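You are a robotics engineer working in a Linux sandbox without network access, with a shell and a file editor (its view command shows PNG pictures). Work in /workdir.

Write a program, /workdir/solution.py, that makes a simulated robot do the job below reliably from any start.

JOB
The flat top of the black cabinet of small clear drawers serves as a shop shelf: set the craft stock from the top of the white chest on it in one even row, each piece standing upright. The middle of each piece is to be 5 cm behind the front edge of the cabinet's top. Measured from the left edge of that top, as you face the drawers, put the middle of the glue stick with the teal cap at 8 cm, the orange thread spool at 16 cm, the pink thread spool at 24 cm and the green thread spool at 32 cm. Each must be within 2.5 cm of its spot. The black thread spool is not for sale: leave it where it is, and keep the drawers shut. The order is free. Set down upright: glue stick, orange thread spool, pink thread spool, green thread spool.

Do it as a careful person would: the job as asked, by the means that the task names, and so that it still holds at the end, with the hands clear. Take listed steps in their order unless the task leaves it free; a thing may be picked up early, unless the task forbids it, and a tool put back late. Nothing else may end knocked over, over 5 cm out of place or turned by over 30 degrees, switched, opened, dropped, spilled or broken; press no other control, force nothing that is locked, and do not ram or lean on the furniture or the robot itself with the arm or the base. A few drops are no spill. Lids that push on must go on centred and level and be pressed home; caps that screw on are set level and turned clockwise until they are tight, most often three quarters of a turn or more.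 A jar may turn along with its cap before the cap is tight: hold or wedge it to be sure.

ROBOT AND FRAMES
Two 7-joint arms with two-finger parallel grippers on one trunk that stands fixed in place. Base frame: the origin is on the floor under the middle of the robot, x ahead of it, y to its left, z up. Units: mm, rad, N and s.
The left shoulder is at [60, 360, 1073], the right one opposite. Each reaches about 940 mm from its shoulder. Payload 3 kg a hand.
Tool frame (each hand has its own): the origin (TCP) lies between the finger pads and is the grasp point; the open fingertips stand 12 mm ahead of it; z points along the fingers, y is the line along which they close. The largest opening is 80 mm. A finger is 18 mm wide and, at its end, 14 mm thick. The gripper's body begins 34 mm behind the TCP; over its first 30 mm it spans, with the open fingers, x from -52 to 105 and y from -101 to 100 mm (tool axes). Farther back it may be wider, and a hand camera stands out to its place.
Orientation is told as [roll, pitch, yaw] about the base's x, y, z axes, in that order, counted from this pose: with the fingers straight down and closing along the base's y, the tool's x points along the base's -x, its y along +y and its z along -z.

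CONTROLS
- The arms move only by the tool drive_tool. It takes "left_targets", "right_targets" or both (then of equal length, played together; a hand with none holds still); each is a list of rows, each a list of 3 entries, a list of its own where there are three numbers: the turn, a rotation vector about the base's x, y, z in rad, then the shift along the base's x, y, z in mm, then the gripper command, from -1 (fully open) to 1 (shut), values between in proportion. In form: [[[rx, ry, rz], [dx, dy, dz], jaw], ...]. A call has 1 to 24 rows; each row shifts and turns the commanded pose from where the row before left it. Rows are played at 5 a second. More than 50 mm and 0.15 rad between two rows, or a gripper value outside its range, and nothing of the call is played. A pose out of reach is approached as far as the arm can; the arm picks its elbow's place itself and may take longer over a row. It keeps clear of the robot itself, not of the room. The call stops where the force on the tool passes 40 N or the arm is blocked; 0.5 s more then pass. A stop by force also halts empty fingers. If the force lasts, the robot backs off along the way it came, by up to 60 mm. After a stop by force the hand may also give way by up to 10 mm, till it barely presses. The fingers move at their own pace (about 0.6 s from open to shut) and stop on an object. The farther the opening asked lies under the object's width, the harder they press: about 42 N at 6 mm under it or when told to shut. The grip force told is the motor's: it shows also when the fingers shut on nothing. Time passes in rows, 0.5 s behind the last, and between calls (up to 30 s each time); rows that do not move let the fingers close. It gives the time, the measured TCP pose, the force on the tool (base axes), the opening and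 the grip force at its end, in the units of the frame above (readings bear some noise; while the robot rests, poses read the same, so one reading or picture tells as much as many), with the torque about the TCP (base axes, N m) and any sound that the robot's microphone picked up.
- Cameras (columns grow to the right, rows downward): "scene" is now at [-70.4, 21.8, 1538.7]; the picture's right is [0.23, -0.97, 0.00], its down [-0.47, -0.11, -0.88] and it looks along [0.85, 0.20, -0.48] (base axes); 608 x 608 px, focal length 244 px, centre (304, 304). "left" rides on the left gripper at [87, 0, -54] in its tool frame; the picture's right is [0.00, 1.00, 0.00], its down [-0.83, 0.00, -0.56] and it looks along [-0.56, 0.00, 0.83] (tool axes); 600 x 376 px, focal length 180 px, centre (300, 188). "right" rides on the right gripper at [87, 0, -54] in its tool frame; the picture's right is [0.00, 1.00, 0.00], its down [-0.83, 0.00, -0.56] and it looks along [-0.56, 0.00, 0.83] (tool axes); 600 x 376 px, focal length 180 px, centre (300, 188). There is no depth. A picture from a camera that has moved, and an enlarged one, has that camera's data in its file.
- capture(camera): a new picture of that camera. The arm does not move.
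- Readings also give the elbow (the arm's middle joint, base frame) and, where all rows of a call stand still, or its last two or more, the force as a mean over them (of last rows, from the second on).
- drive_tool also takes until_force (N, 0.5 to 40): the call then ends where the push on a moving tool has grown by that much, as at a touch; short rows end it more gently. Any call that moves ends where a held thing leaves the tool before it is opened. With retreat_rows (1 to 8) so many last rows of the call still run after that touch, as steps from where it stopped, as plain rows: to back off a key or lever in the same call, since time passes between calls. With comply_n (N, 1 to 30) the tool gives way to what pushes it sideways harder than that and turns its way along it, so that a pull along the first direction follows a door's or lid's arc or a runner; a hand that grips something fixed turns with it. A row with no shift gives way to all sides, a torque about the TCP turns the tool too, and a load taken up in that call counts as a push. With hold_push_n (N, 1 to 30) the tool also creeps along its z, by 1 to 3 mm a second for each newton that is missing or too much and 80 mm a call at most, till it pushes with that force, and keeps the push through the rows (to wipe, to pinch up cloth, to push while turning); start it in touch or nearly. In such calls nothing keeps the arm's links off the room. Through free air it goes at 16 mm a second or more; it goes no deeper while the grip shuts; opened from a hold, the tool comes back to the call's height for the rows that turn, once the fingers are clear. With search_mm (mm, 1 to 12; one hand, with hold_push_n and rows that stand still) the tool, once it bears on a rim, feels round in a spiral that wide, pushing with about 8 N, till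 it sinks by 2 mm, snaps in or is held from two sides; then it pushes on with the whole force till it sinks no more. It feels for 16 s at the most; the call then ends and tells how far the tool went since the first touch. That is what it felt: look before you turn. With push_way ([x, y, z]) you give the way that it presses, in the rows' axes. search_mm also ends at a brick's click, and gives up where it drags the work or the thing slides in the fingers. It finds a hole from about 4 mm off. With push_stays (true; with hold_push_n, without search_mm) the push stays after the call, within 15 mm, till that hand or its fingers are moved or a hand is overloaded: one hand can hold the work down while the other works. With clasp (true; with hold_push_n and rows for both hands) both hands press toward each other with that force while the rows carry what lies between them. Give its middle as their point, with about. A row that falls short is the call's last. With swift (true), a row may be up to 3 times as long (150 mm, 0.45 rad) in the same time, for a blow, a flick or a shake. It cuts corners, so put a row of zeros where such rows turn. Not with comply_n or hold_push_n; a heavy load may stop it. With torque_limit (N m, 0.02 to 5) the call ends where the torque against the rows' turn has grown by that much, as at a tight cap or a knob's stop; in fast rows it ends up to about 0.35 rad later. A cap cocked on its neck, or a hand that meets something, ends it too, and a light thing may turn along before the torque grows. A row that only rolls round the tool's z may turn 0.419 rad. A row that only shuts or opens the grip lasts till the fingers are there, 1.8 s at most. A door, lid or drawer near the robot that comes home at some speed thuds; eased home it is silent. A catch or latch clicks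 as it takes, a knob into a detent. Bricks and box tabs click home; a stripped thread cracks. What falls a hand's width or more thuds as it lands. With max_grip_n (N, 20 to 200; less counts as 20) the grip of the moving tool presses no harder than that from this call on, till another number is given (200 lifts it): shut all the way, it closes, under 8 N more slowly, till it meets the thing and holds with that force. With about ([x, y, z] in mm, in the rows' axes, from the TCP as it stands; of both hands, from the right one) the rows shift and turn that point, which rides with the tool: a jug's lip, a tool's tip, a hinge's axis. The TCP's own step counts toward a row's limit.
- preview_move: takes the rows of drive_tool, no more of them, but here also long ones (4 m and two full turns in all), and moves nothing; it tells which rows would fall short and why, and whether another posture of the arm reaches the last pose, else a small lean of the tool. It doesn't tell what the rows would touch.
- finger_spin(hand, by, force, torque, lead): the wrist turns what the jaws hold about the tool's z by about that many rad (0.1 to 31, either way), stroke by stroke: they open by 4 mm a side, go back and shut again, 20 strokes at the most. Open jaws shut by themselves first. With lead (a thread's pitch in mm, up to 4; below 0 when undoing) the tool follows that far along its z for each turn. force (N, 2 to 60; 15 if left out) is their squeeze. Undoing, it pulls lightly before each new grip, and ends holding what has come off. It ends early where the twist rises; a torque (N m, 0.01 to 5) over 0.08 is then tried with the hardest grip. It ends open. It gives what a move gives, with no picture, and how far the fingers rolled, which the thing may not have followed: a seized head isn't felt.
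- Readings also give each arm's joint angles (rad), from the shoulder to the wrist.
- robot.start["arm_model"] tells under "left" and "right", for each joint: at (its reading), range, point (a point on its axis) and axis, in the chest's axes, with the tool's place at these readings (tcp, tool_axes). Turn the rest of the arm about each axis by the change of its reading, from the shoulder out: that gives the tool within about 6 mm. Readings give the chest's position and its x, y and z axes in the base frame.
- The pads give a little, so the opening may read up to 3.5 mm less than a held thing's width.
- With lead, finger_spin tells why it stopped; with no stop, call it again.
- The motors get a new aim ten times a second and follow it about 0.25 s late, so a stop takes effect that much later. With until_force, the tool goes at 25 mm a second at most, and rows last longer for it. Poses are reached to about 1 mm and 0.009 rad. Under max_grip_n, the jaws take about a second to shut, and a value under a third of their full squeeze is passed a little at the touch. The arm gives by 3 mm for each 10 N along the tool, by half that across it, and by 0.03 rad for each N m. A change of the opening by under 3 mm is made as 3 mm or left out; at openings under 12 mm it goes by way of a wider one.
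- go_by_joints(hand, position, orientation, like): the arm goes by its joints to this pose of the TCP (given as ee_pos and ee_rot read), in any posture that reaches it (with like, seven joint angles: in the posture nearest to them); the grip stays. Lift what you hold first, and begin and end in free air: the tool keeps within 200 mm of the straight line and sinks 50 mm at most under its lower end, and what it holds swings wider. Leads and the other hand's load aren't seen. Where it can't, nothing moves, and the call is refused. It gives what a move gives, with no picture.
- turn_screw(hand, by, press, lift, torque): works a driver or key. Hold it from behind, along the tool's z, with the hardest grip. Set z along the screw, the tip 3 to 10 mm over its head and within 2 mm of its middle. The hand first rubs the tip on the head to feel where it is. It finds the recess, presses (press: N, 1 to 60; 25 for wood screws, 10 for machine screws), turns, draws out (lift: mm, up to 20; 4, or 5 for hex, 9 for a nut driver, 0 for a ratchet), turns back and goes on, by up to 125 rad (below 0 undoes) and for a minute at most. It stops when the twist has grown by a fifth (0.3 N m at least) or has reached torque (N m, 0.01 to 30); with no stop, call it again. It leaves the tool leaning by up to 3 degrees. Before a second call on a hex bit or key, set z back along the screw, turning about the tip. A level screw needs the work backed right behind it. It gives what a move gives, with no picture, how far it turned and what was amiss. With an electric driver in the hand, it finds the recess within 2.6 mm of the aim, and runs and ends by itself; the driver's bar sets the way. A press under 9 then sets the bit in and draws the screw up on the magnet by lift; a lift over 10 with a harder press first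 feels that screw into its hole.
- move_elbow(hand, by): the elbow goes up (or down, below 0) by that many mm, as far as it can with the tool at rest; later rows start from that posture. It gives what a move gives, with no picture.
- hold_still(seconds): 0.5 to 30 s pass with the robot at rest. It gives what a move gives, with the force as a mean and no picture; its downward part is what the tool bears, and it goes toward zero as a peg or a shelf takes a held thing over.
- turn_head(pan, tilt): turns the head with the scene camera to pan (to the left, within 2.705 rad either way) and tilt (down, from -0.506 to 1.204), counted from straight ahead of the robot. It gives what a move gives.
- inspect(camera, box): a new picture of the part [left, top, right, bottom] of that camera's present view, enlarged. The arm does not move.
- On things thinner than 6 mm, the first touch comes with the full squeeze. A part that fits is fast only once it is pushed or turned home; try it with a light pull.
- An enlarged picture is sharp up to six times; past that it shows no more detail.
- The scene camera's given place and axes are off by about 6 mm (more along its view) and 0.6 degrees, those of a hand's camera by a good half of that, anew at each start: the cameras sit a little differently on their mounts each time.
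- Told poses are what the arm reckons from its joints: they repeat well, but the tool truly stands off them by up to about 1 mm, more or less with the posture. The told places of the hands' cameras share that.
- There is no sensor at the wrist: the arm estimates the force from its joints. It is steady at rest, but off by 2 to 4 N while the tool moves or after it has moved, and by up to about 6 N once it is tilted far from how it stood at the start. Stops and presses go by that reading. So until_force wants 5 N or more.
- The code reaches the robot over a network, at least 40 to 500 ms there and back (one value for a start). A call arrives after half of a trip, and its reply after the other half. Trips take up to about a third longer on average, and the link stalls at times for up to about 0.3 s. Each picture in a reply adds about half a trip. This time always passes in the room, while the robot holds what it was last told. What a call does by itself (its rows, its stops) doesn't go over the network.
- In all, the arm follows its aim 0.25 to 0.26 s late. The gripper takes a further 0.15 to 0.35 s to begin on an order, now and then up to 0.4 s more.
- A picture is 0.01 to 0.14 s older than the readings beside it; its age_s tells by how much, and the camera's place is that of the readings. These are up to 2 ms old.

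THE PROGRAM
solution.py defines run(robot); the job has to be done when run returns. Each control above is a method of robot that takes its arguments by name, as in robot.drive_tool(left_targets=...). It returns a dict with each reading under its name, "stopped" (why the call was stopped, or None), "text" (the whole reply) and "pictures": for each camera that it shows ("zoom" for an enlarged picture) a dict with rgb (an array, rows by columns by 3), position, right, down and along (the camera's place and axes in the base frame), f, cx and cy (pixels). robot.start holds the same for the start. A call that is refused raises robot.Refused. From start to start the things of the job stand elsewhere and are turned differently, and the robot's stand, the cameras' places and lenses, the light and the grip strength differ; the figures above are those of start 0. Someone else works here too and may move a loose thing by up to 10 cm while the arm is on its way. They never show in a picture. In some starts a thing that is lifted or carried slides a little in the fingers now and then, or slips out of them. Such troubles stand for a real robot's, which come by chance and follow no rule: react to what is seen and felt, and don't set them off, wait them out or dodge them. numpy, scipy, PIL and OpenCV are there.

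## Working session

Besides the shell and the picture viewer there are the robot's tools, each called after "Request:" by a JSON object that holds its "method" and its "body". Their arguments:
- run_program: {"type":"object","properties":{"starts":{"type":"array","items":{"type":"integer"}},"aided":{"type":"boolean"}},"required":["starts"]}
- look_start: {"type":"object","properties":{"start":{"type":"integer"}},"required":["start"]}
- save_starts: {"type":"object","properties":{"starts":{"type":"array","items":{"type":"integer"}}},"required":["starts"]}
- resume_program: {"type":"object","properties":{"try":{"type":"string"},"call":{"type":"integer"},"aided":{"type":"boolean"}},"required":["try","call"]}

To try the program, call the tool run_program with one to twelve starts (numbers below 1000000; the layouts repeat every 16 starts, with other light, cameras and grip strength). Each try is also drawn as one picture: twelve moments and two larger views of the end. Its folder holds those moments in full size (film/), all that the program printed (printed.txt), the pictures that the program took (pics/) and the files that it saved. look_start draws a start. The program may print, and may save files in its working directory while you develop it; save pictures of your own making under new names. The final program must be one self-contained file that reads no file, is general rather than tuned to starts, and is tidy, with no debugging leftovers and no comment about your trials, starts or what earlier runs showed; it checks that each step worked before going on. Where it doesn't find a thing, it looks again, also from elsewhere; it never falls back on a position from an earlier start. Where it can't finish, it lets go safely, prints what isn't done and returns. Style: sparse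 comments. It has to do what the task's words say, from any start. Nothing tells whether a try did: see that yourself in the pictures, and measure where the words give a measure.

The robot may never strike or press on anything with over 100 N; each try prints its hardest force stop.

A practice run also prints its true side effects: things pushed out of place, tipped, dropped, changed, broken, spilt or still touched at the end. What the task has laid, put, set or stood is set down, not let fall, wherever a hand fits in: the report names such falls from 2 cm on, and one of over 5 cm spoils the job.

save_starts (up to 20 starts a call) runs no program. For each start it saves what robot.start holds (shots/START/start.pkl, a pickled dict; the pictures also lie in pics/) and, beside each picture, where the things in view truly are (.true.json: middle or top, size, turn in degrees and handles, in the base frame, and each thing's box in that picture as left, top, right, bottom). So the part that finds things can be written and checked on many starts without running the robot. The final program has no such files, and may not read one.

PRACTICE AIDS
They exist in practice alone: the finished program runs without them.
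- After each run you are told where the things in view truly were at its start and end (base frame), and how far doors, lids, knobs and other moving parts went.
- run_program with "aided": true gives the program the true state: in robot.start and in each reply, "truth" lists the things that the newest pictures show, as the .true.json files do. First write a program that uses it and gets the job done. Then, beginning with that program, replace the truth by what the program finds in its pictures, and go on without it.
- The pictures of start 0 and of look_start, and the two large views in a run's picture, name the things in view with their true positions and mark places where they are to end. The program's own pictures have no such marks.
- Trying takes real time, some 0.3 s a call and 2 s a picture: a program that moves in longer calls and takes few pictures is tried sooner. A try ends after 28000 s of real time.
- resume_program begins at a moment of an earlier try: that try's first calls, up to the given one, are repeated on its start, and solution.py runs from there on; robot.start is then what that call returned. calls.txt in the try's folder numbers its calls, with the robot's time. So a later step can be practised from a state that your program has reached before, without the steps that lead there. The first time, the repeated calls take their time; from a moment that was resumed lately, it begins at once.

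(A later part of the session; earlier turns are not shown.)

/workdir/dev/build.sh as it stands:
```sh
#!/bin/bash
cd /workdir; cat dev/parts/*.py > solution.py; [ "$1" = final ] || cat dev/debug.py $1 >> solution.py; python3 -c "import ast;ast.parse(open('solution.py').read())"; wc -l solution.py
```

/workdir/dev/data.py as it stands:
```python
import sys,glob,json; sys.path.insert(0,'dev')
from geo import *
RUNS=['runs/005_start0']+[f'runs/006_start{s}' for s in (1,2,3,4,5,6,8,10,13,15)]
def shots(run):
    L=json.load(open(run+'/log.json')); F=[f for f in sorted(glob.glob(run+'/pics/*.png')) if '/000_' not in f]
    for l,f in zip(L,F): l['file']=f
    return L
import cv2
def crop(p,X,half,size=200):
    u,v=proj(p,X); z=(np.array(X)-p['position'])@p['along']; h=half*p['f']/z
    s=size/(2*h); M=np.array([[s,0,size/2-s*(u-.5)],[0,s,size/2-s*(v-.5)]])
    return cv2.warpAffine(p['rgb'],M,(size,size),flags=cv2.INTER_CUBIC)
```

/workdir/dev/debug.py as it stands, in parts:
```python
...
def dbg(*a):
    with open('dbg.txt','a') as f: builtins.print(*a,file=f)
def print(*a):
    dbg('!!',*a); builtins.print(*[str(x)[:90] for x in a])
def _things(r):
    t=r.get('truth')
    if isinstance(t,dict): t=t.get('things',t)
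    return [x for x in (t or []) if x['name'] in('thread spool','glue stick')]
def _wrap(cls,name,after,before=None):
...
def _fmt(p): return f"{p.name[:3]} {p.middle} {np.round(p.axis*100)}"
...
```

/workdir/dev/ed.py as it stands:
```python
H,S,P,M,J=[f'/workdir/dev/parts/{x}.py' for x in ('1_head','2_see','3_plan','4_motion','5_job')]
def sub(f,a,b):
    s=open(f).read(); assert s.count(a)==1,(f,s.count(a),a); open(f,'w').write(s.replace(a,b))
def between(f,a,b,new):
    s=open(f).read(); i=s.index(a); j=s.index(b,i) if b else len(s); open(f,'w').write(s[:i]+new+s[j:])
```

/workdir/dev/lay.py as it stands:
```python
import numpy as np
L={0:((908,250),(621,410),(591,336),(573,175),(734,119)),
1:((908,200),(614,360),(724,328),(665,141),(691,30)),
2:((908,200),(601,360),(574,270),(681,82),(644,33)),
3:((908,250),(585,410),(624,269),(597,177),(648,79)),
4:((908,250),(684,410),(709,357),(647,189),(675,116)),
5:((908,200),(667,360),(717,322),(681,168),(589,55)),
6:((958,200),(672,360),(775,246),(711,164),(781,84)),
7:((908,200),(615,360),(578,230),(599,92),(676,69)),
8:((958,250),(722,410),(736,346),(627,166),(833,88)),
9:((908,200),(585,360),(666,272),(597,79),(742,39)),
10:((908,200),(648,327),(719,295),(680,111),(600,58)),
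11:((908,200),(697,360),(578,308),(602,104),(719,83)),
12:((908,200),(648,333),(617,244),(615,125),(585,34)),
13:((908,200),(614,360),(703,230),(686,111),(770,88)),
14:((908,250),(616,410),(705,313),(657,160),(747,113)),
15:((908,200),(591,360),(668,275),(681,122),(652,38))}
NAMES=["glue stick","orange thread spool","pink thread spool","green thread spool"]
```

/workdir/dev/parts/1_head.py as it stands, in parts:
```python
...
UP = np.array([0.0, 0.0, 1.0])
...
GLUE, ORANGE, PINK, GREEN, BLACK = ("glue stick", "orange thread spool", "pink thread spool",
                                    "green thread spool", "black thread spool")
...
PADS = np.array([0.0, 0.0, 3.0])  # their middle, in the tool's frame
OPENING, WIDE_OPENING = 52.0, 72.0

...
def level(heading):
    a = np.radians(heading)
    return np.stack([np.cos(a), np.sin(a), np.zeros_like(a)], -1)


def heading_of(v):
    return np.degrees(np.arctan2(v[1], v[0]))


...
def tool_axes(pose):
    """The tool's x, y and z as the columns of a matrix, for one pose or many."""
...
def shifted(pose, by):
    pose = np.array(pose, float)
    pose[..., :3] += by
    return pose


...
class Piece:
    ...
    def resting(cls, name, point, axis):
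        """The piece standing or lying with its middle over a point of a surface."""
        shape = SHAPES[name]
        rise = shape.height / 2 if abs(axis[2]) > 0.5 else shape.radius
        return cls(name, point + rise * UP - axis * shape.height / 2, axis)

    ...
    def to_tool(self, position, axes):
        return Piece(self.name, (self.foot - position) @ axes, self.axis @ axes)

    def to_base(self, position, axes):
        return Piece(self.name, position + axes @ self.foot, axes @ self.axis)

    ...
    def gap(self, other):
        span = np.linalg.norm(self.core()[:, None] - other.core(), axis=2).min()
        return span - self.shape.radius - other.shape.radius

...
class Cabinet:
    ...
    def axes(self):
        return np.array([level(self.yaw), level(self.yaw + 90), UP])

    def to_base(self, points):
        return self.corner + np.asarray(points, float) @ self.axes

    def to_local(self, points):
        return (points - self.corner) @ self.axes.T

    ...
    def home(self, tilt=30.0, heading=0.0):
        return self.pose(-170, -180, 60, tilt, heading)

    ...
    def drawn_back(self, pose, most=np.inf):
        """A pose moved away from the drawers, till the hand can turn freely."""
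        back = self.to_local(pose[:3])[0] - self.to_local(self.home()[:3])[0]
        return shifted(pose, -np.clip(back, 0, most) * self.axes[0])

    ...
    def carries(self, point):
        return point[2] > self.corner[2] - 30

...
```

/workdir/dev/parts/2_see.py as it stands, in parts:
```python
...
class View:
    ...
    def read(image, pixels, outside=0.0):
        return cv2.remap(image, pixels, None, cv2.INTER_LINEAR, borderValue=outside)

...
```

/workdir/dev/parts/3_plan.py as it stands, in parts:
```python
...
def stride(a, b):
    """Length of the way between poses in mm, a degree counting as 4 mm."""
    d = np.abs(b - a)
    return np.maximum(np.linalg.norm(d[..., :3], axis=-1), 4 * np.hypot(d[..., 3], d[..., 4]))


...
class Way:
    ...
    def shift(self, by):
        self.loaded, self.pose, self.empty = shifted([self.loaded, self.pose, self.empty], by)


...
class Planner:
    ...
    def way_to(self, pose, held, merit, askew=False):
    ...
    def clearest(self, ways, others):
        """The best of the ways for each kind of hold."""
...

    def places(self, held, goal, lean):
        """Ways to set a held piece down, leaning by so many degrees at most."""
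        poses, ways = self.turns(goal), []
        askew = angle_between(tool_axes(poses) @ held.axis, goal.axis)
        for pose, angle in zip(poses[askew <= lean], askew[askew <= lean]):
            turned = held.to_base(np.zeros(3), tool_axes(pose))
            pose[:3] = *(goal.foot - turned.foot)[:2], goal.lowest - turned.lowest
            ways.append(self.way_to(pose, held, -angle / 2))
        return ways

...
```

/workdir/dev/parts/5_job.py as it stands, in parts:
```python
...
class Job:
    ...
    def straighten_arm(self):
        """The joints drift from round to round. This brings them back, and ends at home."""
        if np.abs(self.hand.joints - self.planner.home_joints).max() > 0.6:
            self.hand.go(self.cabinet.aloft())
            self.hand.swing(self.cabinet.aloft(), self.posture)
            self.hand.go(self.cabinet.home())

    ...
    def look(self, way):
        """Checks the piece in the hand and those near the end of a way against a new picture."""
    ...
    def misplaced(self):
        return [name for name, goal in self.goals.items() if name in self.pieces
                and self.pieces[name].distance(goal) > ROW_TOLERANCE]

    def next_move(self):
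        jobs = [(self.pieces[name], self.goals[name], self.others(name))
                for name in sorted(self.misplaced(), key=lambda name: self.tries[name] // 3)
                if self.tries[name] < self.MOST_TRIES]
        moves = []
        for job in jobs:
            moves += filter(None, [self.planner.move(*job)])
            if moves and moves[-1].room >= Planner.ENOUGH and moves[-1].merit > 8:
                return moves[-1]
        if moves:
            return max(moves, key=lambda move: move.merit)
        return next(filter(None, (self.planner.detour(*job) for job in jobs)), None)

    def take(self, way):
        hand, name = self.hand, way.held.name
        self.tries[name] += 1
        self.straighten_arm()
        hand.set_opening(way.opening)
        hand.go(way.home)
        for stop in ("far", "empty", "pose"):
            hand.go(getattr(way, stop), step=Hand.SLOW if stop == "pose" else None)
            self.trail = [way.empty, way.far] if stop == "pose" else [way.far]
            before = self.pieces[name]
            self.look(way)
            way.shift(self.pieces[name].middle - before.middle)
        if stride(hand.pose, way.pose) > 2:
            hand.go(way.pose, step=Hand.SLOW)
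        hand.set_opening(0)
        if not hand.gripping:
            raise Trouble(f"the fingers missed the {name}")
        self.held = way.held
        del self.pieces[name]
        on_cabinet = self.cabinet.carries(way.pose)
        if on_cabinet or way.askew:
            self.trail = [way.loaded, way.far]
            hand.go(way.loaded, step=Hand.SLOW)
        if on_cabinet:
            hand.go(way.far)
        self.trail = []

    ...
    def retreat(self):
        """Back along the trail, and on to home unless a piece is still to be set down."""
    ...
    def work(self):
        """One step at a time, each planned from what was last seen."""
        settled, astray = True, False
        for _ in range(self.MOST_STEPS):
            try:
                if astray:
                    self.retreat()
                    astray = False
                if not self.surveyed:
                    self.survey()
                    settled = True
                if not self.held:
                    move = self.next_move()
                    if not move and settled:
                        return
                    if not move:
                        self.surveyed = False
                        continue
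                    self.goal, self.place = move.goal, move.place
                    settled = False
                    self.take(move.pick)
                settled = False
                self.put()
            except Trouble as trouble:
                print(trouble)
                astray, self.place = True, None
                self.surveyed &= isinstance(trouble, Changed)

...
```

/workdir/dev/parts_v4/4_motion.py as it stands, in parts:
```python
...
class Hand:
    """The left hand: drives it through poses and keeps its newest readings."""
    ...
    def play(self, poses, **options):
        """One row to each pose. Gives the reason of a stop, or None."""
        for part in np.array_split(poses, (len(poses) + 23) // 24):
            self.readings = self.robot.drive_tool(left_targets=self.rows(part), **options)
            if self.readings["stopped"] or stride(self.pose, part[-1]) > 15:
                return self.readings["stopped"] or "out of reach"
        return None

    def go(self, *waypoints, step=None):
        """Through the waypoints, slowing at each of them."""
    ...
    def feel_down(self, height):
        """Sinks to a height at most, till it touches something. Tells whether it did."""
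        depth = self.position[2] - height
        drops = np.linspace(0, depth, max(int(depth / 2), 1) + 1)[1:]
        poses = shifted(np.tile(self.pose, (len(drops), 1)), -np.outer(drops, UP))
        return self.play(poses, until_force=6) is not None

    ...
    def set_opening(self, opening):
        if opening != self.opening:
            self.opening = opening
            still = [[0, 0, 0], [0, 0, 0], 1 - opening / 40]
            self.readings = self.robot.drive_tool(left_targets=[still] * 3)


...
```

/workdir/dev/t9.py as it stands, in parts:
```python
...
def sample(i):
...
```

View /workdir/runs/034_start54/film.png

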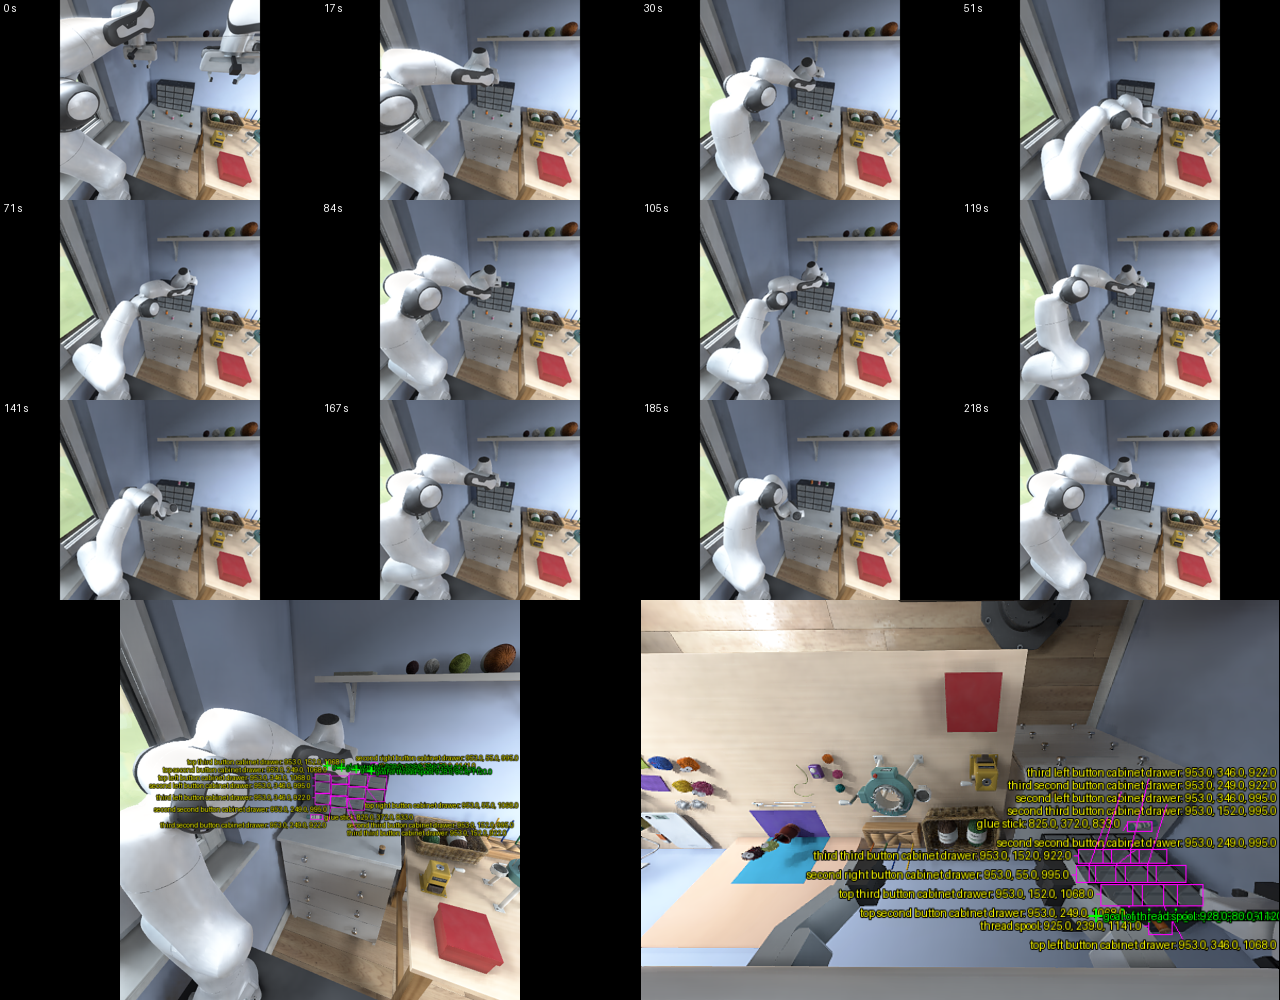

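```bash
cd /workdir; cat dev/lib.py dev/t6.py dev/t9.py dev/x_drop.py; grep -h "^survey" runs/03[1-4]*/dbg.txt runs/02[5-9]*/dbg.txt runs/030*/dbg.txt | grep -o "glu \[[^]]*\] \[[^]]*\]" | grep " 83[0-9]\." | sort | uniq | head -30
```

```text
import sys,pickle,time; sys.path.insert(0,'/workdir/dev')
from data import *
for _f in sorted(glob.glob('/workdir/dev/parts/*.py')): exec(compile(open(_f).read(),_f,'exec'))
np.set_printoptions(precision=1,suppress=True,linewidth=200)
from lay import L as LAY, NAMES
def start_of(run): return int(run.split('start')[1])
def true_cab(l): c=l['cab']; return Cabinet(np.array([c[0]-80.,c[1]+200,1120]),0.)
def target(l,run):
    """true piece nearest to the hand's line"""
    t=min(l['truth'],key=lambda t:np.linalg.norm((np.array(t['centre'])-l['pos'])[:2]))
    n=NAMES[int(np.argmin([np.linalg.norm(np.array(t['centre'][:2])-p) for p in LAY[start_of(run)%16][1:]]))]
    return Piece(n,np.array([*t['centre'][:2],820.]))
_off={}
def offset_of(r):
    if r not in _off:
        l=shots(r)[0]; _off[r]=fit_mount(View(load(l['file'])),np.array(l['axes']),l['width'],[87,0,-54])[0]
    return _off[r]
def view_of(l,r):
    A=np.array(l['axes']); v=View(load(l['file']),white_of(r)); v.origin=l['pos']+A@offset_of(r)
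    for b in hand_boxes(l['width'])[[0,7,8]]: v.block(l['pos']+box_edges([b])@A.T)
    v.mark_furniture(true_cab(l))
    return v
def overlay(v,p,half=None,size=220):
    u,z=v.project(p.middle[None]); h=(half or p.shape.height*.75)*v.f/z[0]; s=size/(2*h); o=size/2-s*u[0]
    im=cv2.warpAffine(np.uint8(np.clip(v.rgb,0,255)),np.array([[s,0,o[0]],[0,s,o[1]]]),(size,size),flags=cv2.INTER_CUBIC)
    rings=[(p.shape.height,p.shape.radius),(0,p.shape.radius)]+[(hh,b[3]) for b in BANDS[p.name][:1] for hh in b[1:3]]+([(p.shape.height,3)] if p.shape is SPOOL else [(BANDS[p.name][1][1],13)])
    for k,(hh,rr) in enumerate(rings):
        for q in v.project(p.at(hh)+rr*ring(p))[0]*s+o: cv2.circle(im,(int(round(q[0])),int(round(q[1]))),1,[(255,255,0),(255,0,0),(0,255,255),(0,255,255),(255,255,0)][k],-1)
    return im
def sheet(ims,cols=8):
    ims=list(ims)+[ims[0]*0]*(-len(ims)%cols)
    Image.fromarray(np.vstack([np.hstack(ims[i:i+cols]) for i in range(0,len(ims),cols)])).save('/workdir/dev/m.png')

def ring(p):
    a=unit(np.cross(p.axis,UP if p.lying else [1.,0,0])); return level(np.arange(0,360,15.))@[a,np.cross(p.axis,a),p.axis]

_wh={}
def white_of(r):
    if r not in _wh: l=shots(r)[0]; _wh[r]=colour_cast(View(load(l['file'])),true_cab(l))
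    return _wh[r]

def setup(s):
    st=pickle.load(open(f'/workdir/shots/{s}/start.pkl','rb')); arm=Arm(st)
    c=LAY[s][0]; cab=Cabinet(np.array([c[0]-80,c[1]+200,1120.]),0.)
    q=np.array([st['left_joint angles']]); here=np.array([*st['left_ee_pos'],0,180.])
    for there in (cab.pose(-290,-200,190,-20,180),cab.pose(-270,-180,130,0,90),cab.aloft(),cab.home()):
        for k in range(1,21): q,_,e=arm.track(q,(here+(there-here)*k/20)[None])
        here=there
    P={n:Piece(n,np.array([*p,820.])) for n,p in zip(NAMES,LAY[s][1:])}
    P[BLACK]=Piece(BLACK,np.array([c[0]-297,c[1]-220,820.]))
    return Planner(arm,cab,q[0]),cab,P

# ---- logs of the debug layer
class FakeHand:
    def __init__(s,l): s.position=np.array(l['pos']); s.axes=np.array(l['axes']); s.width=l['width']; s.pose=np.array(l['pose'])
def logs(run):
    L=json.load(open(f'/workdir/runs/{run}/log.json'))
    F=[f for f in sorted(glob.glob(f'/workdir/runs/{run}/pics/*.png'),key=lambda f:int(f.split('/')[-1].split('_')[0])) if '/000_' not in f]
    for k,l in enumerate(L): l['file']=F[l['n']] if l['n']<len(F) else None; l['run']=run; l['k']=k
    return [l for l in L if l['file']]
def eye_of(l):
    e=Eye(FakeHand(l),Cabinet(np.array(l['corner']),l['yaw'])); e.mount=np.array(l['mount']); e.white=np.array(l['white'])
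    e.picture=lambda area=None: load(l['file']); return e
def cab_of(l): return Cabinet(np.array(l['corner']),l['yaw'])
exec(open('/workdir/dev/t4.py').read().split("def one")[0])
import sys
def sample(i):
    rng=np.random.default_rng(i); j=job_of(int(rng.integers(16))); cab=j.cabinet
    order=[GREEN,PINK,ORANGE,GLUE]; n=GLUE if i%3==0 else order[rng.integers(3)]
    for m in order: j.pieces[m]=j.goals[m]
    j.goals={n:j.goals[n]}
    while True:
        x,y=rng.uniform(-262,40),rng.uniform(-487,87)
        ax=level(np.array(rng.uniform(0,360))) if n==GLUE or rng.random()<0.8 else -UP
        p=Piece.resting(n,cab.to_base([x,y,-300]),ax)
        if box_distance(cab.to_local(p.skin()),FURNITURE[:2]).min()>-6 and all(p.gap(o)>0 for o in j.others(n)): break
    j.pieces[n]=p; return j,n,p
def one(i):
    j,n,p=sample(i); t=time.time(); k=0; tr=''
    for k in range(5):
        m=j.next_move()
        if not m: break
        j.pieces[n]=m.goal; tr+=f' [t{m.pick.pose[3]:.0f} h{m.pick.pose[4]:.0f} r{m.room:.0f}]'
    return dict(i=i,n=n,loc=j.cabinet.to_local(p.middle).tolist(),ax=p.axis.tolist(),ok=not j.misplaced(),k=k,t=time.time()-t,tr=tr,corner=j.cabinet.corner.tolist())
def draw(R):
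    im=np.full((480,1300,3),255,np.uint8)
    for r in R:
        o=650*(r['n']==GLUE)
        f=lambda x,y:(int(o+120-y),int(180-x))
        cv2.rectangle(im,f(160,100),f(-275,-500),(0,0,0)); cv2.rectangle(im,f(160,0),f(0,-400),(0,0,0))
        c=(255,0,0) if not r['ok'] else [(0,160,0),(0,160,0),(0,0,255),(200,0,200),(0,0,0)][r['k']]
        x,y,_=r['loc']; a=np.array(r['ax'])*SHAPES[r['n']].height/3
        if abs(a[2])>1: cv2.circle(im,f(x,y),7,c,2)
        else: cv2.arrowedLine(im,f(x-a[0],y-a[1]),f(x+a[0],y+a[1]),c,2,tipLength=0.3)
        if not r['ok']: cv2.putText(im,str(r['i']),f(x-12,y-6),0,0.35,(0,0,0))
    Image.fromarray(im).save('/workdir/dev/m.png')
if __name__=='__main__':
    R=Pool(2).map(one,range(int(sys.argv[1])),chunksize=1); json.dump(R,open('/workdir/dev/cover.json','w')); draw(R)
    for nm,G in (('stick',[r for r in R if r['n']==GLUE]),('lying',[r for r in R if r['n']!=GLUE and r['ax'][2]==0]),('inverted',[r for r in R if r['ax'][2]<0])):
        print(nm,len(G),'ok',sum(r['ok'] for r in G),'moves',Counter(r['k'] for r in G if r['ok']),'time max',round(max(r['t'] for r in G)),'mean',round(np.mean([r['t'] for r in G]),1))
exec(open('/workdir/dev/t6.py').read().split("\nif __name__")[0])
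def sample(i):
    rng=np.random.default_rng(i); j=job_of(int(rng.integers(16))); cab=j.cabinet
    order=[GREEN,PINK,ORANGE,GLUE]; n=GLUE if i%3 else order[rng.integers(3)]
    for m in order: j.pieces[m]=j.goals[m]
    j.goals={n:j.goals[n]}
    while True:
        x,y=rng.uniform(-75,-10),rng.uniform(-300,20) if n==GLUE else rng.uniform(-420,20)
        ax=level(np.array(rng.uniform(0,360)))
        p=Piece.resting(n,cab.to_base([x,y,-300]),ax)
        if box_distance(cab.to_local(p.skin()),FURNITURE[:2]).min()>-6 and all(p.gap(o)>0 for o in j.others(n)): break
    j.pieces[n]=p; return j,n,p
if __name__=='__main__':
    R=Pool(2).map(one,range(int(sys.argv[1])),chunksize=1); draw(R)
    for r in R:
        if not r['ok']: print(r['i'],r['n'][:3],np.round(r['loc'][:2]),round(heading_of(r['ax'])),r['k'],r['tr'])
    print(sum(r['ok'] for r in R),len(R),max(r['t'] for r in R))

_rng=np.random.default_rng(int(abs(time.time()*1000))%100000); _dropped=Counter()
_put=Job.put
def put(self):
    n=self.held.name; h=self.hand
    if _dropped[n]<1 and self.place is not None and self.cabinet.carries(self.place.pose):
        _dropped[n]+=1
        r=[h.pose,*self.planner.routes(h.pose,h.joints,self.place,self.others(n))[0]]
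        d=np.cumsum([0]+[np.linalg.norm((b-a)[:3]) for a,b in zip(r,r[1:])]); s=_rng.uniform(0.1,HIGH)*d[-1]
        k=int(np.searchsorted(d,s)); p=r[k-1]+(r[k]-r[k-1])*(s-d[k-1])/(d[k]-d[k-1])
        h.go(*r[1:k],p); dbg('DROP',n[:3],self.cabinet.to_local(p[:3]).round()+[0,0,300],p[3:])
        h.set_opening(28.0); h.opening=0; h.readings=dict(h.readings,left_grip_width=0.0)
        raise Trouble('dropped on purpose')
    _put(self)
Job.put=put
HIGH=0.45
def _sv(self,r,*a,**k):
    T={tuple(np.round(np.array(t['centre'])/5)):t for l in _log[-5:] for t in l['truth'] if (t['tilt']>20 or t['centre'][2]<800)}
    for t in T.values(): dbg('LIES',t['name'][:3],self.cabinet.to_local(np.array(t['centre'])).round()+[0,0,300],t['tilt'],'| seen',*[f"{p.name[:3]} {self.cabinet.to_local(p.middle)[:2].round()} {heading_of(p.axis):.0f} z{p.axis[2]:.0f}" for p in self.pieces.values() if np.linalg.norm(p.middle-t['centre'])<30])
_wrap(Job,'survey',_sv)
glu [661.7 243.9 835. ] [-10. -99.   0.]
glu [661.8 243.7 835. ] [  -9. -100.    0.]
glu [722.2 375.6 835. ] [91. 43.  0.]
glu [732.7 378.6 835. ] [89. 46.  0.]
glu [784.4 397.1 831.8] [61. 79.  0.]
glu [822.1 373.4 833.8] [-23.  97.   0.]
```

```bash
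cd /workdir/dev; cat t4.py; export OMP_NUM_THREADS=1; time python3 t9.py 120
```

```text
exec(open('/workdir/dev/lib.py').read())
from multiprocessing import Pool
class FH: pass
def job_of(s):
    pl,cab,P=setup(s); j=Job.__new__(Job); j.planner,j.cabinet,j.pieces=pl,cab,P; j.hand=FH(); j.hand.joints=pl.home_joints
    j.goals={n:Piece(n,cab.spot(n)) for n in ROW}; j.tries=Counter(); return j
def joints_at(pl,way):
    q=pl.home_joints[None]; here=pl.cabinet.home()
    for there in (way.home,way.far,way.empty,way.pose):
        for k in range(1,11): q,_,e=pl.arm.track(q,(here+(there-here)*k/10)[None])
        here=there
    return q[0]
def one(s):
    j=job_of(s); out=f'{s:2d}'; t=time.time()
    for k in range(8):
        m=j.next_move()
        if not m: break
        n=m.goal.name; q=joints_at(j.planner,m.pick); r=np.array(j.planner.routes(m.pick.pose,q,m.place,j.others(n))[0])
        room=j.planner.path_room(np.array([[m.pick.pose,*r,m.place.loaded,m.place.pose,m.place.empty][:-1]]),q,j.others(n),30,m.place.held)[0]
        out+=f' | {n[:3]} r{m.pick.room:.0f}/{m.place.room:.0f}/{room:.0f} t{m.pick.pose[3]:.0f} h{m.pick.pose[4]:.0f}>{m.place.pose[4]:.0f} up{r[0][2]-m.pick.pose[2]:.0f},{r[2][2]-m.pick.pose[2]:.0f} x{j.cabinet.to_local(r[2][:3])[0]:.0f}'
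        j.pieces[n]=m.goal
    return out+f' left {j.misplaced()} {time.time()-t:.0f}s'
if __name__=='__main__': print('\n'.join(Pool(2).map(one,range(16))))
13 glu [-19. -40.] 94 0 
19 glu [-55. -70.] -79 0 
23 glu [-33. -27.] 73 0 
29 glu [ -42. -134.] 95 0 
32 glu [ -38. -179.] 116 0 
37 glu [ -32. -278.] -107 0 
42 ora [-46. -42.] -109 0 
49 glu [ -32. -296.] -81 0 
53 glu [-68. -87.] -65 0 
62 glu [-26. -50.] 104 0 
65 glu [ -41. -180.] 82 0 
67 glu [ -67. -136.] 107 0 
70 glu [ -27. -153.] 75 0 
77 glu [ -39. -222.] 120 0 
82 glu [-48.   1.] 81 0 
89 glu [-40. -12.] -80 0 
98 glu [ -69. -188.] 101 0 
104 glu [-51. -59.] -95 0 
107 glu [ -44. -139.] -95 0 
109 glu [-62. -57.] -73 0 
115 glu [ -36. -126.] -64 0 
116 glu [ -42. -109.] 108 0 
98 120 4.970085144042969
real	2m23.543s
user	4m42.314s
sys	0m0.990s
```

View /workdir/dev/m.png

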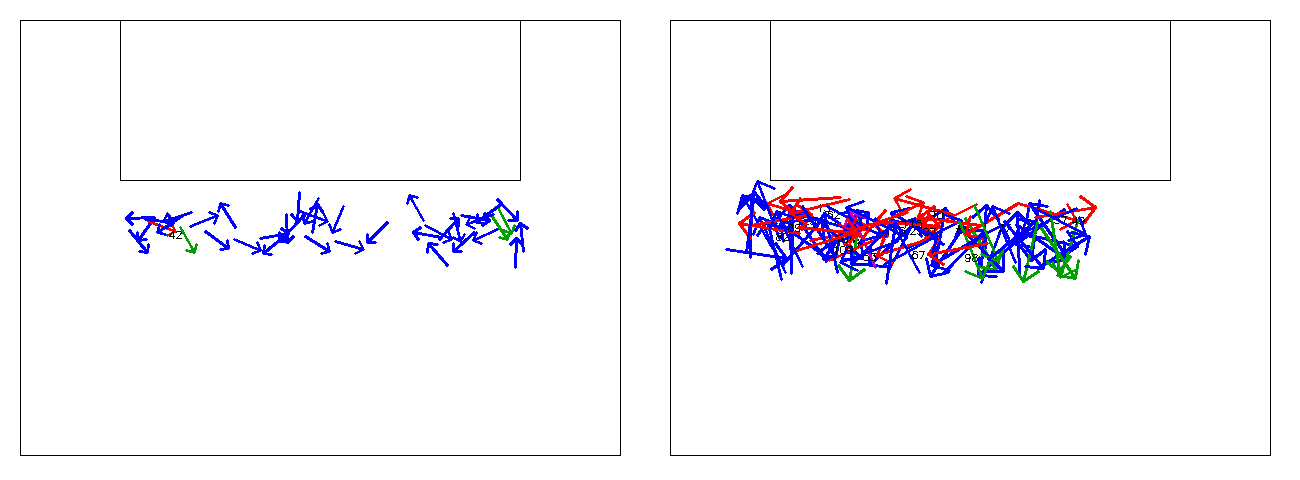

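```bash
cd /workdir/dev && python3 - <<'E'
from ed import *
sub(P,"""    def places(self, held, goal, lean):
""","""    def rake(self, piece, others):
        \"\"\"A way to bring the fingertips over a piece that lies too close to the drawers, as far
        behind it as there is room, or None.\"\"\"
        ways, cabinet = [], self.cabinet
        if piece.lying and not cabinet.carries(piece.middle) and cabinet.to_local(piece.middle)[0] > -110:
            for behind, tilt, heading in np.mgrid[-9:19:3, 15:31:5, -15:31:15].reshape(3, -1).T:
                pose = np.array([*piece.middle + 22 * UP + behind * cabinet.axes[0], tilt, heading], float)
                pose[:3] -= tool_axes(pose) @ FINGERTIP
                ways.append(self.way_to(pose, piece.to_tool(pose[:3], tool_axes(pose)),
                                        2 * behind - tilt / 2))
                ways[-1].opening = 2.0
        return max(self.clearest(ways, others).values(), default=None,
                   key=lambda way: way.room + way.merit)

    def places(self, held, goal, lean):
""")
sub(H,"""OPENING, WIDE_OPENING""","""FINGERTIP = np.array([-9.0, 0.0, 12.0])  # the lowest edge of the leaning fingers
OPENING, WIDE_OPENING""")
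between(J,"    def take(self, way):","        hand.set_opening(0)\n",'''    def approach(self, way):
        """Brings the hand to a piece, following it with a look at each stop."""
        hand, name = self.hand, way.held.name
        self.tries[name] += 1
        self.straighten_arm()
        hand.set_opening(way.opening)
        hand.go(way.home)
        for stop in ("far", "empty", "pose"):
            hand.go(getattr(way, stop), step=Hand.SLOW if stop == "pose" else None)
            self.trail = [way.empty, way.far] if stop == "pose" else [way.far]
            before = self.pieces[name]
            self.look(way)
            way.shift(self.pieces[name].middle - before.middle)
        if stride(hand.pose, way.pose) > 2:
            hand.go(way.pose, step=Hand.SLOW)

    def rake(self):
        """Rolls a piece that can't be taken away from the drawers. Tells whether there was one."""
        hand, cabinet = self.hand, self.cabinet
        way = next(filter(None, (self.planner.rake(piece, others)
                                 for piece, _, others in self.open_jobs())), None)
        if way:
            self.approach(way)
            self.trail = []
            hand.feel_down(way.pose[2] - 30)
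            stroke = np.linspace(hand.pose, cabinet.drawn_back(hand.pose, 60), 13)[1:]
            hand.play(stroke, hold_push_n=5, push_way=[0, 0, -1])
            self.retreat()
        return way is not None

    def take(self, way):
        hand, name = self.hand, way.held.name
        self.approach(way)
''')
sub(J,"""    def next_move(self):
        jobs = [(self.pieces[name], self.goals[name], self.others(name))
                for name in sorted(self.misplaced(), key=lambda name: self.tries[name] // 3)
                if self.tries[name] < self.MOST_TRIES]
        moves = []
""","""    def open_jobs(self):
        return [(self.pieces[name], self.goals[name], self.others(name))
                for name in sorted(self.misplaced(), key=lambda name: self.tries[name] // 3)
                if self.tries[name] < self.MOST_TRIES]

    def next_move(self):
        jobs, moves = self.open_jobs(), []
""")
sub(J,"""                    if not move and settled:
                        return
                    if not move:
                        self.surveyed = False
""","""                    if not move:
                        if settled and not self.rake():
                            return
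                        self.surveyed = False
""")
E
cat > t10.py <<'E'
exec(open('/workdir/dev/t9.py').read().split("\nif __name__")[0])
def one(i):
    j,n,p=sample(i); t=time.time(); w=j.planner.rake(p,j.others(n)); c=j.cabinet
    return f"{i} {n[:3]} {np.round(c.to_local(p.middle)[:2])} {heading_of(p.axis):.0f} "+(f"behind {(w.pose[:3]+tool_axes(w.pose)@FINGERTIP-p.middle)[0]:.0f} tilt {w.pose[3]} h {w.pose[4]} room {w.room:.0f}" if w else 'none')+f' {time.time()-t:.1f}s'
print('\n'.join(Pool(2).map(one,[13,19,23,29,32,37,42,49,53,62,65,67,70,77,82,89,98,104,107,109,115,116])))
E
export OMP_NUM_THREADS=1; python3 t10.py
```

```text
13 glu [-19. -40.] 94 none 0.0s
19 glu [-55. -70.] -79 none 0.0s
23 glu [-33. -27.] 73 none 0.0s
29 glu [ -42. -134.] 95 none 0.0s
32 glu [ -38. -179.] 116 none 0.0s
37 glu [ -32. -278.] -107 none 0.0s
42 ora [-46. -42.] -109 none 0.0s
49 glu [ -32. -296.] -81 none 0.0s
53 glu [-68. -87.] -65 behind -9 tilt 30.0 h 30.0 room 6 0.1s
62 glu [-26. -50.] 104 none 0.0s
65 glu [ -41. -180.] 82 none 0.0s
67 glu [ -67. -136.] 107 behind -9 tilt 30.0 h 30.0 room 4 0.1s
70 glu [ -27. -153.] 75 none 0.0s
77 glu [ -39. -222.] 120 none 0.0s
82 glu [-48.   1.] 81 none 0.0s
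89 glu [-40. -12.] -80 none 0.0s
98 glu [ -69. -188.] 101 behind -9 tilt 30.0 h 30.0 room 7 0.1s
104 glu [-51. -59.] -95 none 0.0s
107 glu [ -44. -139.] -95 none 0.0s
109 glu [-62. -57.] -73 none 0.0s
115 glu [ -36. -126.] -64 none 0.0s
116 glu [ -42. -109.] 108 none 0.0s
```

```bash
cd /workdir/dev && sed -i 's/np.mgrid\[-9:19:3, 15:31:5, -15:31:15\]/np.mgrid[-9:22:3, 40:61:5, -15:31:15]/' parts/3_plan.py; export OMP_NUM_THREADS=1; python3 t10.py
cat > x_rake.py <<'E'

# lays the glue stick along the drawers, then lets the job go on with it alone
_work=Job.work
def _where(self,tag):
    r=self.robot.capture(camera='left')
    for t in _things(r):
        if t['name']=='glue stick': dbg('LIES',tag,len(_log),self.cabinet.to_local(np.array(t['centre'])).round()+[0,0,300],t['tilt'],t.get('turn'),t.get('turned'))
def work(self):
    c,h=self.cabinet,self.hand; rng=np.random.default_rng(int(h.readings['clock']*1000)%9973)
    for n in (GREEN,PINK,ORANGE): del self.goals[n]
    final=self.goals[GLUE]
    free=[Piece.resting(GLUE,c.to_base([-135,y,-300]),level(np.array(90.))) for y in range(-300,-39,20)]
    free=sorted(free,key=lambda p:-min(Piece(GLUE,p.foot+d*c.axes[0],p.axis).gap(o) for o in self.others(GLUE) for d in (-30,0,50)))
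    self.goals[GLUE]=free[0]; _work(self)
    p=self.pieces[GLUE]; want=rng.uniform(*WANT); dbg('LIES want',want,_fmt(p))
    h.set_opening(40.); h.go(c.home(45))
    a=np.array([*p.middle-40*c.axes[0]+9*UP,35,0]); h.go(shifted(a,100*UP),a)
    a=np.array([*a[:2],a[2]+4,50,0]); h.go(a,step=4)
    h.go(shifted(a,(want-26-c.to_local(a[:3])[0])*c.axes[0]),step=3); h.go(shifted(h.pose,[-30,0,60])); _where(self,'pushed')
    self.retreat(); self.goals[GLUE]=final; self.surveyed=False; self.tries.clear(); _work(self)
Job.work=work
WANT=(-55,-20)
_wrap(Planner,'rake',lambda self,w,p,o: dbg('LIES rake',self.cabinet.to_local(p.middle)[:2].round(),round(heading_of(p.axis)),w and (round((w.pose[:3]+tool_axes(w.pose)@FINGERTIP-p.middle)[0]),w.pose[3:],round(w.room))))
def _pl(self,r,poses,**k):
    if 'hold_push_n' in k or 'until_force' in k: dbg('  stroke',r,self.pose,self.readings['left_contact_force'],[ (t['centre'],t['tilt']) for t in _things(self.readings) if t['name']=='glue stick'])
_wrap(Hand,'play',_pl)
E
cd ..; dev/build.sh dev/x_rake.py
```

```text
13 glu [-19. -40.] 94 behind -6 tilt 60.0 h 15.0 room 5 0.1s
19 glu [-55. -70.] -79 behind 21 tilt 60.0 h 15.0 room 13 0.3s
23 glu [-33. -27.] 73 behind 6 tilt 55.0 h 15.0 room 4 0.2s
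29 glu [ -42. -134.] 95 behind 18 tilt 55.0 h 0.0 room 5 0.3s
32 glu [ -38. -179.] 116 behind 12 tilt 55.0 h 0.0 room 6 0.3s
37 glu [ -32. -278.] -107 behind 9 tilt 60.0 h 0.0 room 6 0.2s
42 ora [-46. -42.] -109 behind 21 tilt 60.0 h 15.0 room 5 0.3s
49 glu [ -32. -296.] -81 behind 9 tilt 55.0 h 0.0 room 4 0.3s
53 glu [-68. -87.] -65 behind 21 tilt 60.0 h 15.0 room 18 0.5s
62 glu [-26. -50.] 104 behind 0 tilt 55.0 h 15.0 room 4 0.2s
65 glu [ -41. -180.] 82 behind 18 tilt 55.0 h 0.0 room 4 0.3s
67 glu [ -67. -136.] 107 behind 21 tilt 55.0 h 15.0 room 18 0.5s
70 glu [ -27. -153.] 75 behind 3 tilt 55.0 h 0.0 room 5 0.2s
77 glu [ -39. -222.] 120 behind 18 tilt 60.0 h 0.0 room 4 0.3s
82 glu [-48.   1.] 81 behind 3 tilt 45.0 h 0.0 room 5 0.3s
89 glu [-40. -12.] -80 behind 15 tilt 60.0 h 15.0 room 4 0.3s
98 glu [ -69. -188.] 101 behind 21 tilt 55.0 h 15.0 room 18 0.5s
104 glu [-51. -59.] -95 behind 21 tilt 55.0 h 15.0 room 7 0.4s
107 glu [ -44. -139.] -95 behind 21 tilt 60.0 h 0.0 room 6 0.3s
109 glu [-62. -57.] -73 behind 21 tilt 50.0 h 0.0 room 5 0.5s
115 glu [ -36. -126.] -64 behind 12 tilt 55.0 h 0.0 room 5 0.2s
116 glu [ -42. -109.] 108 behind 18 tilt 55.0 h 0.0 room 5 0.3s
1538 solution.py
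```

Request:
{"method": "run_program", "body": {"starts": [54,2], "aided": true}}

```text
start 54: the program ran to its end; ended at 402 s after 209 calls; force stops 0; side effects: none; picture: runs/035_start54/film.png
truly, at the start (base frame, mm): glue stick middle [672.0, 360.0, 861.0], turned -90.0 degrees; button cabinet top top [958.0, 200.0, 1120.0], turned -90.0 degrees; thread spool middle [775.0, 246.0, 841.0], turned -152.0 degrees; thread spool middle [711.0, 164.0, 841.0], turned 103.0 degrees; thread spool middle [781.0, 84.0, 841.0], turned 128.0 degrees
truly, at the end (base frame, mm): glue stick middle [927.0, 320.0, 1161.0], turned -121.0 degrees; button cabinet top top [958.0, 200.0, 1120.0], turned -90.0 degrees; thread spool middle [735.0, 246.0, 841.0], turned -153.0 degrees; thread spool middle [711.0, 164.0, 841.0], turned 103.0 degrees; thread spool middle [781.0, 84.0, 841.0], turned 128.0 degrees; glue stick cap middle [927.0, 320.0, 1200.0], turned -112.0 degrees; top second button cabinet drawer middle [953.0, 249.0, 1068.0], slid to 0.0 (shut 0.0, open 125.0); top third button cabinet drawer middle [953.0, 152.0, 1068.0], slid to 0.0 (shut 0.0, open 125.0); top left button cabinet drawer middle [953.0, 346.0, 1068.0], slid to 0.0 (shut 0.0, open 125.0); second second button cabinet drawer middle [953.0, 249.0, 995.0], slid to 0.0 (shut 0.0, open 125.0); second third button cabinet drawer middle [953.0, 152.0, 995.0], slid to 0.0 (shut 0.0, open 125.0); top right button cabinet drawer middle [953.0, 55.0, 1068.0], slid to 0.0 (shut 0.0, open 125.0); second left button cabinet drawer middle [953.0, 346.0, 995.0], slid to 0.0 (shut 0.0, open 125.0); second right button cabinet drawer middle [953.0, 55.0, 995.0], slid to 0.0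 (shut 0.0, open 125.0); third second button cabinet drawer middle [953.0, 249.0, 922.0], slid to 0.0 (shut 0.0, open 125.0); third third button cabinet drawer middle [953.0, 152.0, 922.0], slid to 0.0 (shut 0.0, open 125.0)
truly, parts that move: pattern book front half turns from 0 (shut) to 180 (open) degrees: -0 at the start, -0 to -0 on the way, -0 at the end; top third button cabinet drawer slides from 0 (shut) to 125 (open) mm: 0 at the start, 0 to 0 on the way, 0 at the end; top second button cabinet drawer slides from 0 (shut) to 125 (open) mm: 0 at the start, 0 to 0 on the way, 0 at the end; top left button cabinet drawer slides from 0 (shut) to 125 (open) mm: 0 at the start, 0 to 0 on the way, 0 at the end; top right button cabinet drawer slides from 0 (shut) to 125 (open) mm: 0 at the start, 0 to 0 on the way, 0 at the end; second second button cabinet drawer slides from 0 (shut) to 125 (open) mm: 0 at the start, 0 to 0 on the way, 0 at the end; second third button cabinet drawer slides from 0 (shut) to 125 (open) mm: 0 at the start, 0 to 0 on the way, 0 at the end; second left button cabinet drawer slides from 0 (shut) to 125 (open) mm: 0 at the start, 0 to 0 on the way, 0 at the end
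the glue stick has shifted
the glue stick has shifted
the glue stick is not where it was
the glue stick is not where it was

start 2: the program ran to its end; ended at 217 s after 123 calls; force stops 0; side effects: glue tipped; picture: runs/035_start2/film.png
truly, at the start (base frame, mm): glue stick middle [601.0, 360.0, 861.0], turned -90.0 degrees; button cabinet top top [908.0, 200.0, 1120.0], turned -90.0 degrees; thread spool middle [574.0, 270.0, 841.0], turned -103.0 degrees; thread spool middle [681.0, 82.0, 841.0], turned 77.0 degrees; thread spool middle [644.0, 33.0, 841.0], turned 0.0 degrees; glue stick cap middle [601.0, 360.0, 900.0], turned -90.0 degrees
truly, at the end (base frame, mm): glue stick middle [695.0, 356.0, 833.0], turned -179.0 degrees; button cabinet top top [908.0, 200.0, 1120.0], turned -90.0 degrees; thread spool middle [574.0, 270.0, 841.0], turned -103.0 degrees; thread spool middle [681.0, 82.0, 841.0], turned 77.0 degrees; thread spool middle [644.0, 33.0, 841.0], turned 0.0 degrees; top second button cabinet drawer middle [903.0, 248.0, 1068.0], slid to 0.0 (shut 0.0, open 125.0); top third button cabinet drawer middle [903.0, 151.0, 1068.0], slid to 0.0 (shut 0.0, open 125.0); top left button cabinet drawer middle [903.0, 345.0, 1068.0], slid to 0.0 (shut 0.0, open 125.0); second second button cabinet drawer middle [903.0, 248.0, 995.0], slid to 0.0 (shut 0.0, open 125.0); second third button cabinet drawer middle [903.0, 151.0, 995.0], slid to 0.0 (shut 0.0, open 125.0); top right button cabinet drawer middle [903.0, 54.0, 1068.0], slid to 0.0 (shut 0.0, open 125.0); second left button cabinet drawer middle [903.0, 345.0, 995.0], slid to 0.0 (shut 0.0, open 125.0); second right button cabinet drawer middle [903.0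, 54.0, 995.0], slid to 0.0 (shut 0.0, open 125.0); third second button cabinet drawer middle [903.0, 248.0, 922.0], slid to 0.0 (shut 0.0, open 125.0); third third button cabinet drawer middle [903.0, 151.0, 922.0], slid to 0.0 (shut 0.0, open 125.0); third left button cabinet drawer middle [903.0, 345.0, 922.0], slid to 0.0 (shut 0.0, open 125.0)
truly, parts that move: pattern book front half turns from 0 (shut) to 180 (open) degrees: -0 at the start, -0 to -0 on the way, -0 at the end; top second button cabinet drawer slides from 0 (shut) to 125 (open) mm: 0 at the start, 0 to 0 on the way, 0 at the end; top third button cabinet drawer slides from 0 (shut) to 125 (open) mm: 0 at the start, 0 to 0 on the way, 0 at the end; top left button cabinet drawer slides from 0 (shut) to 125 (open) mm: 0 at the start, 0 to 0 on the way, 0 at the end; top right button cabinet drawer slides from 0 (shut) to 125 (open) mm: 0 at the start, 0 to 0 on the way, 0 at the end; second second button cabinet drawer slides from 0 (shut) to 125 (open) mm: 0 at the start, 0 to 0 on the way, 0 at the end; second third button cabinet drawer slides from 0 (shut) to 125 (open) mm: 0 at the start, 0 to 0 on the way, 0 at the end; second left button cabinet drawer slides from 0 (shut) to 125 (open) mm: 0 at the start, 0 to 0 on the way, 0 at the end
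the glue stick has shifted
the glue stick has shifted
Stopped: the hand stopped on its way: out of reach
```

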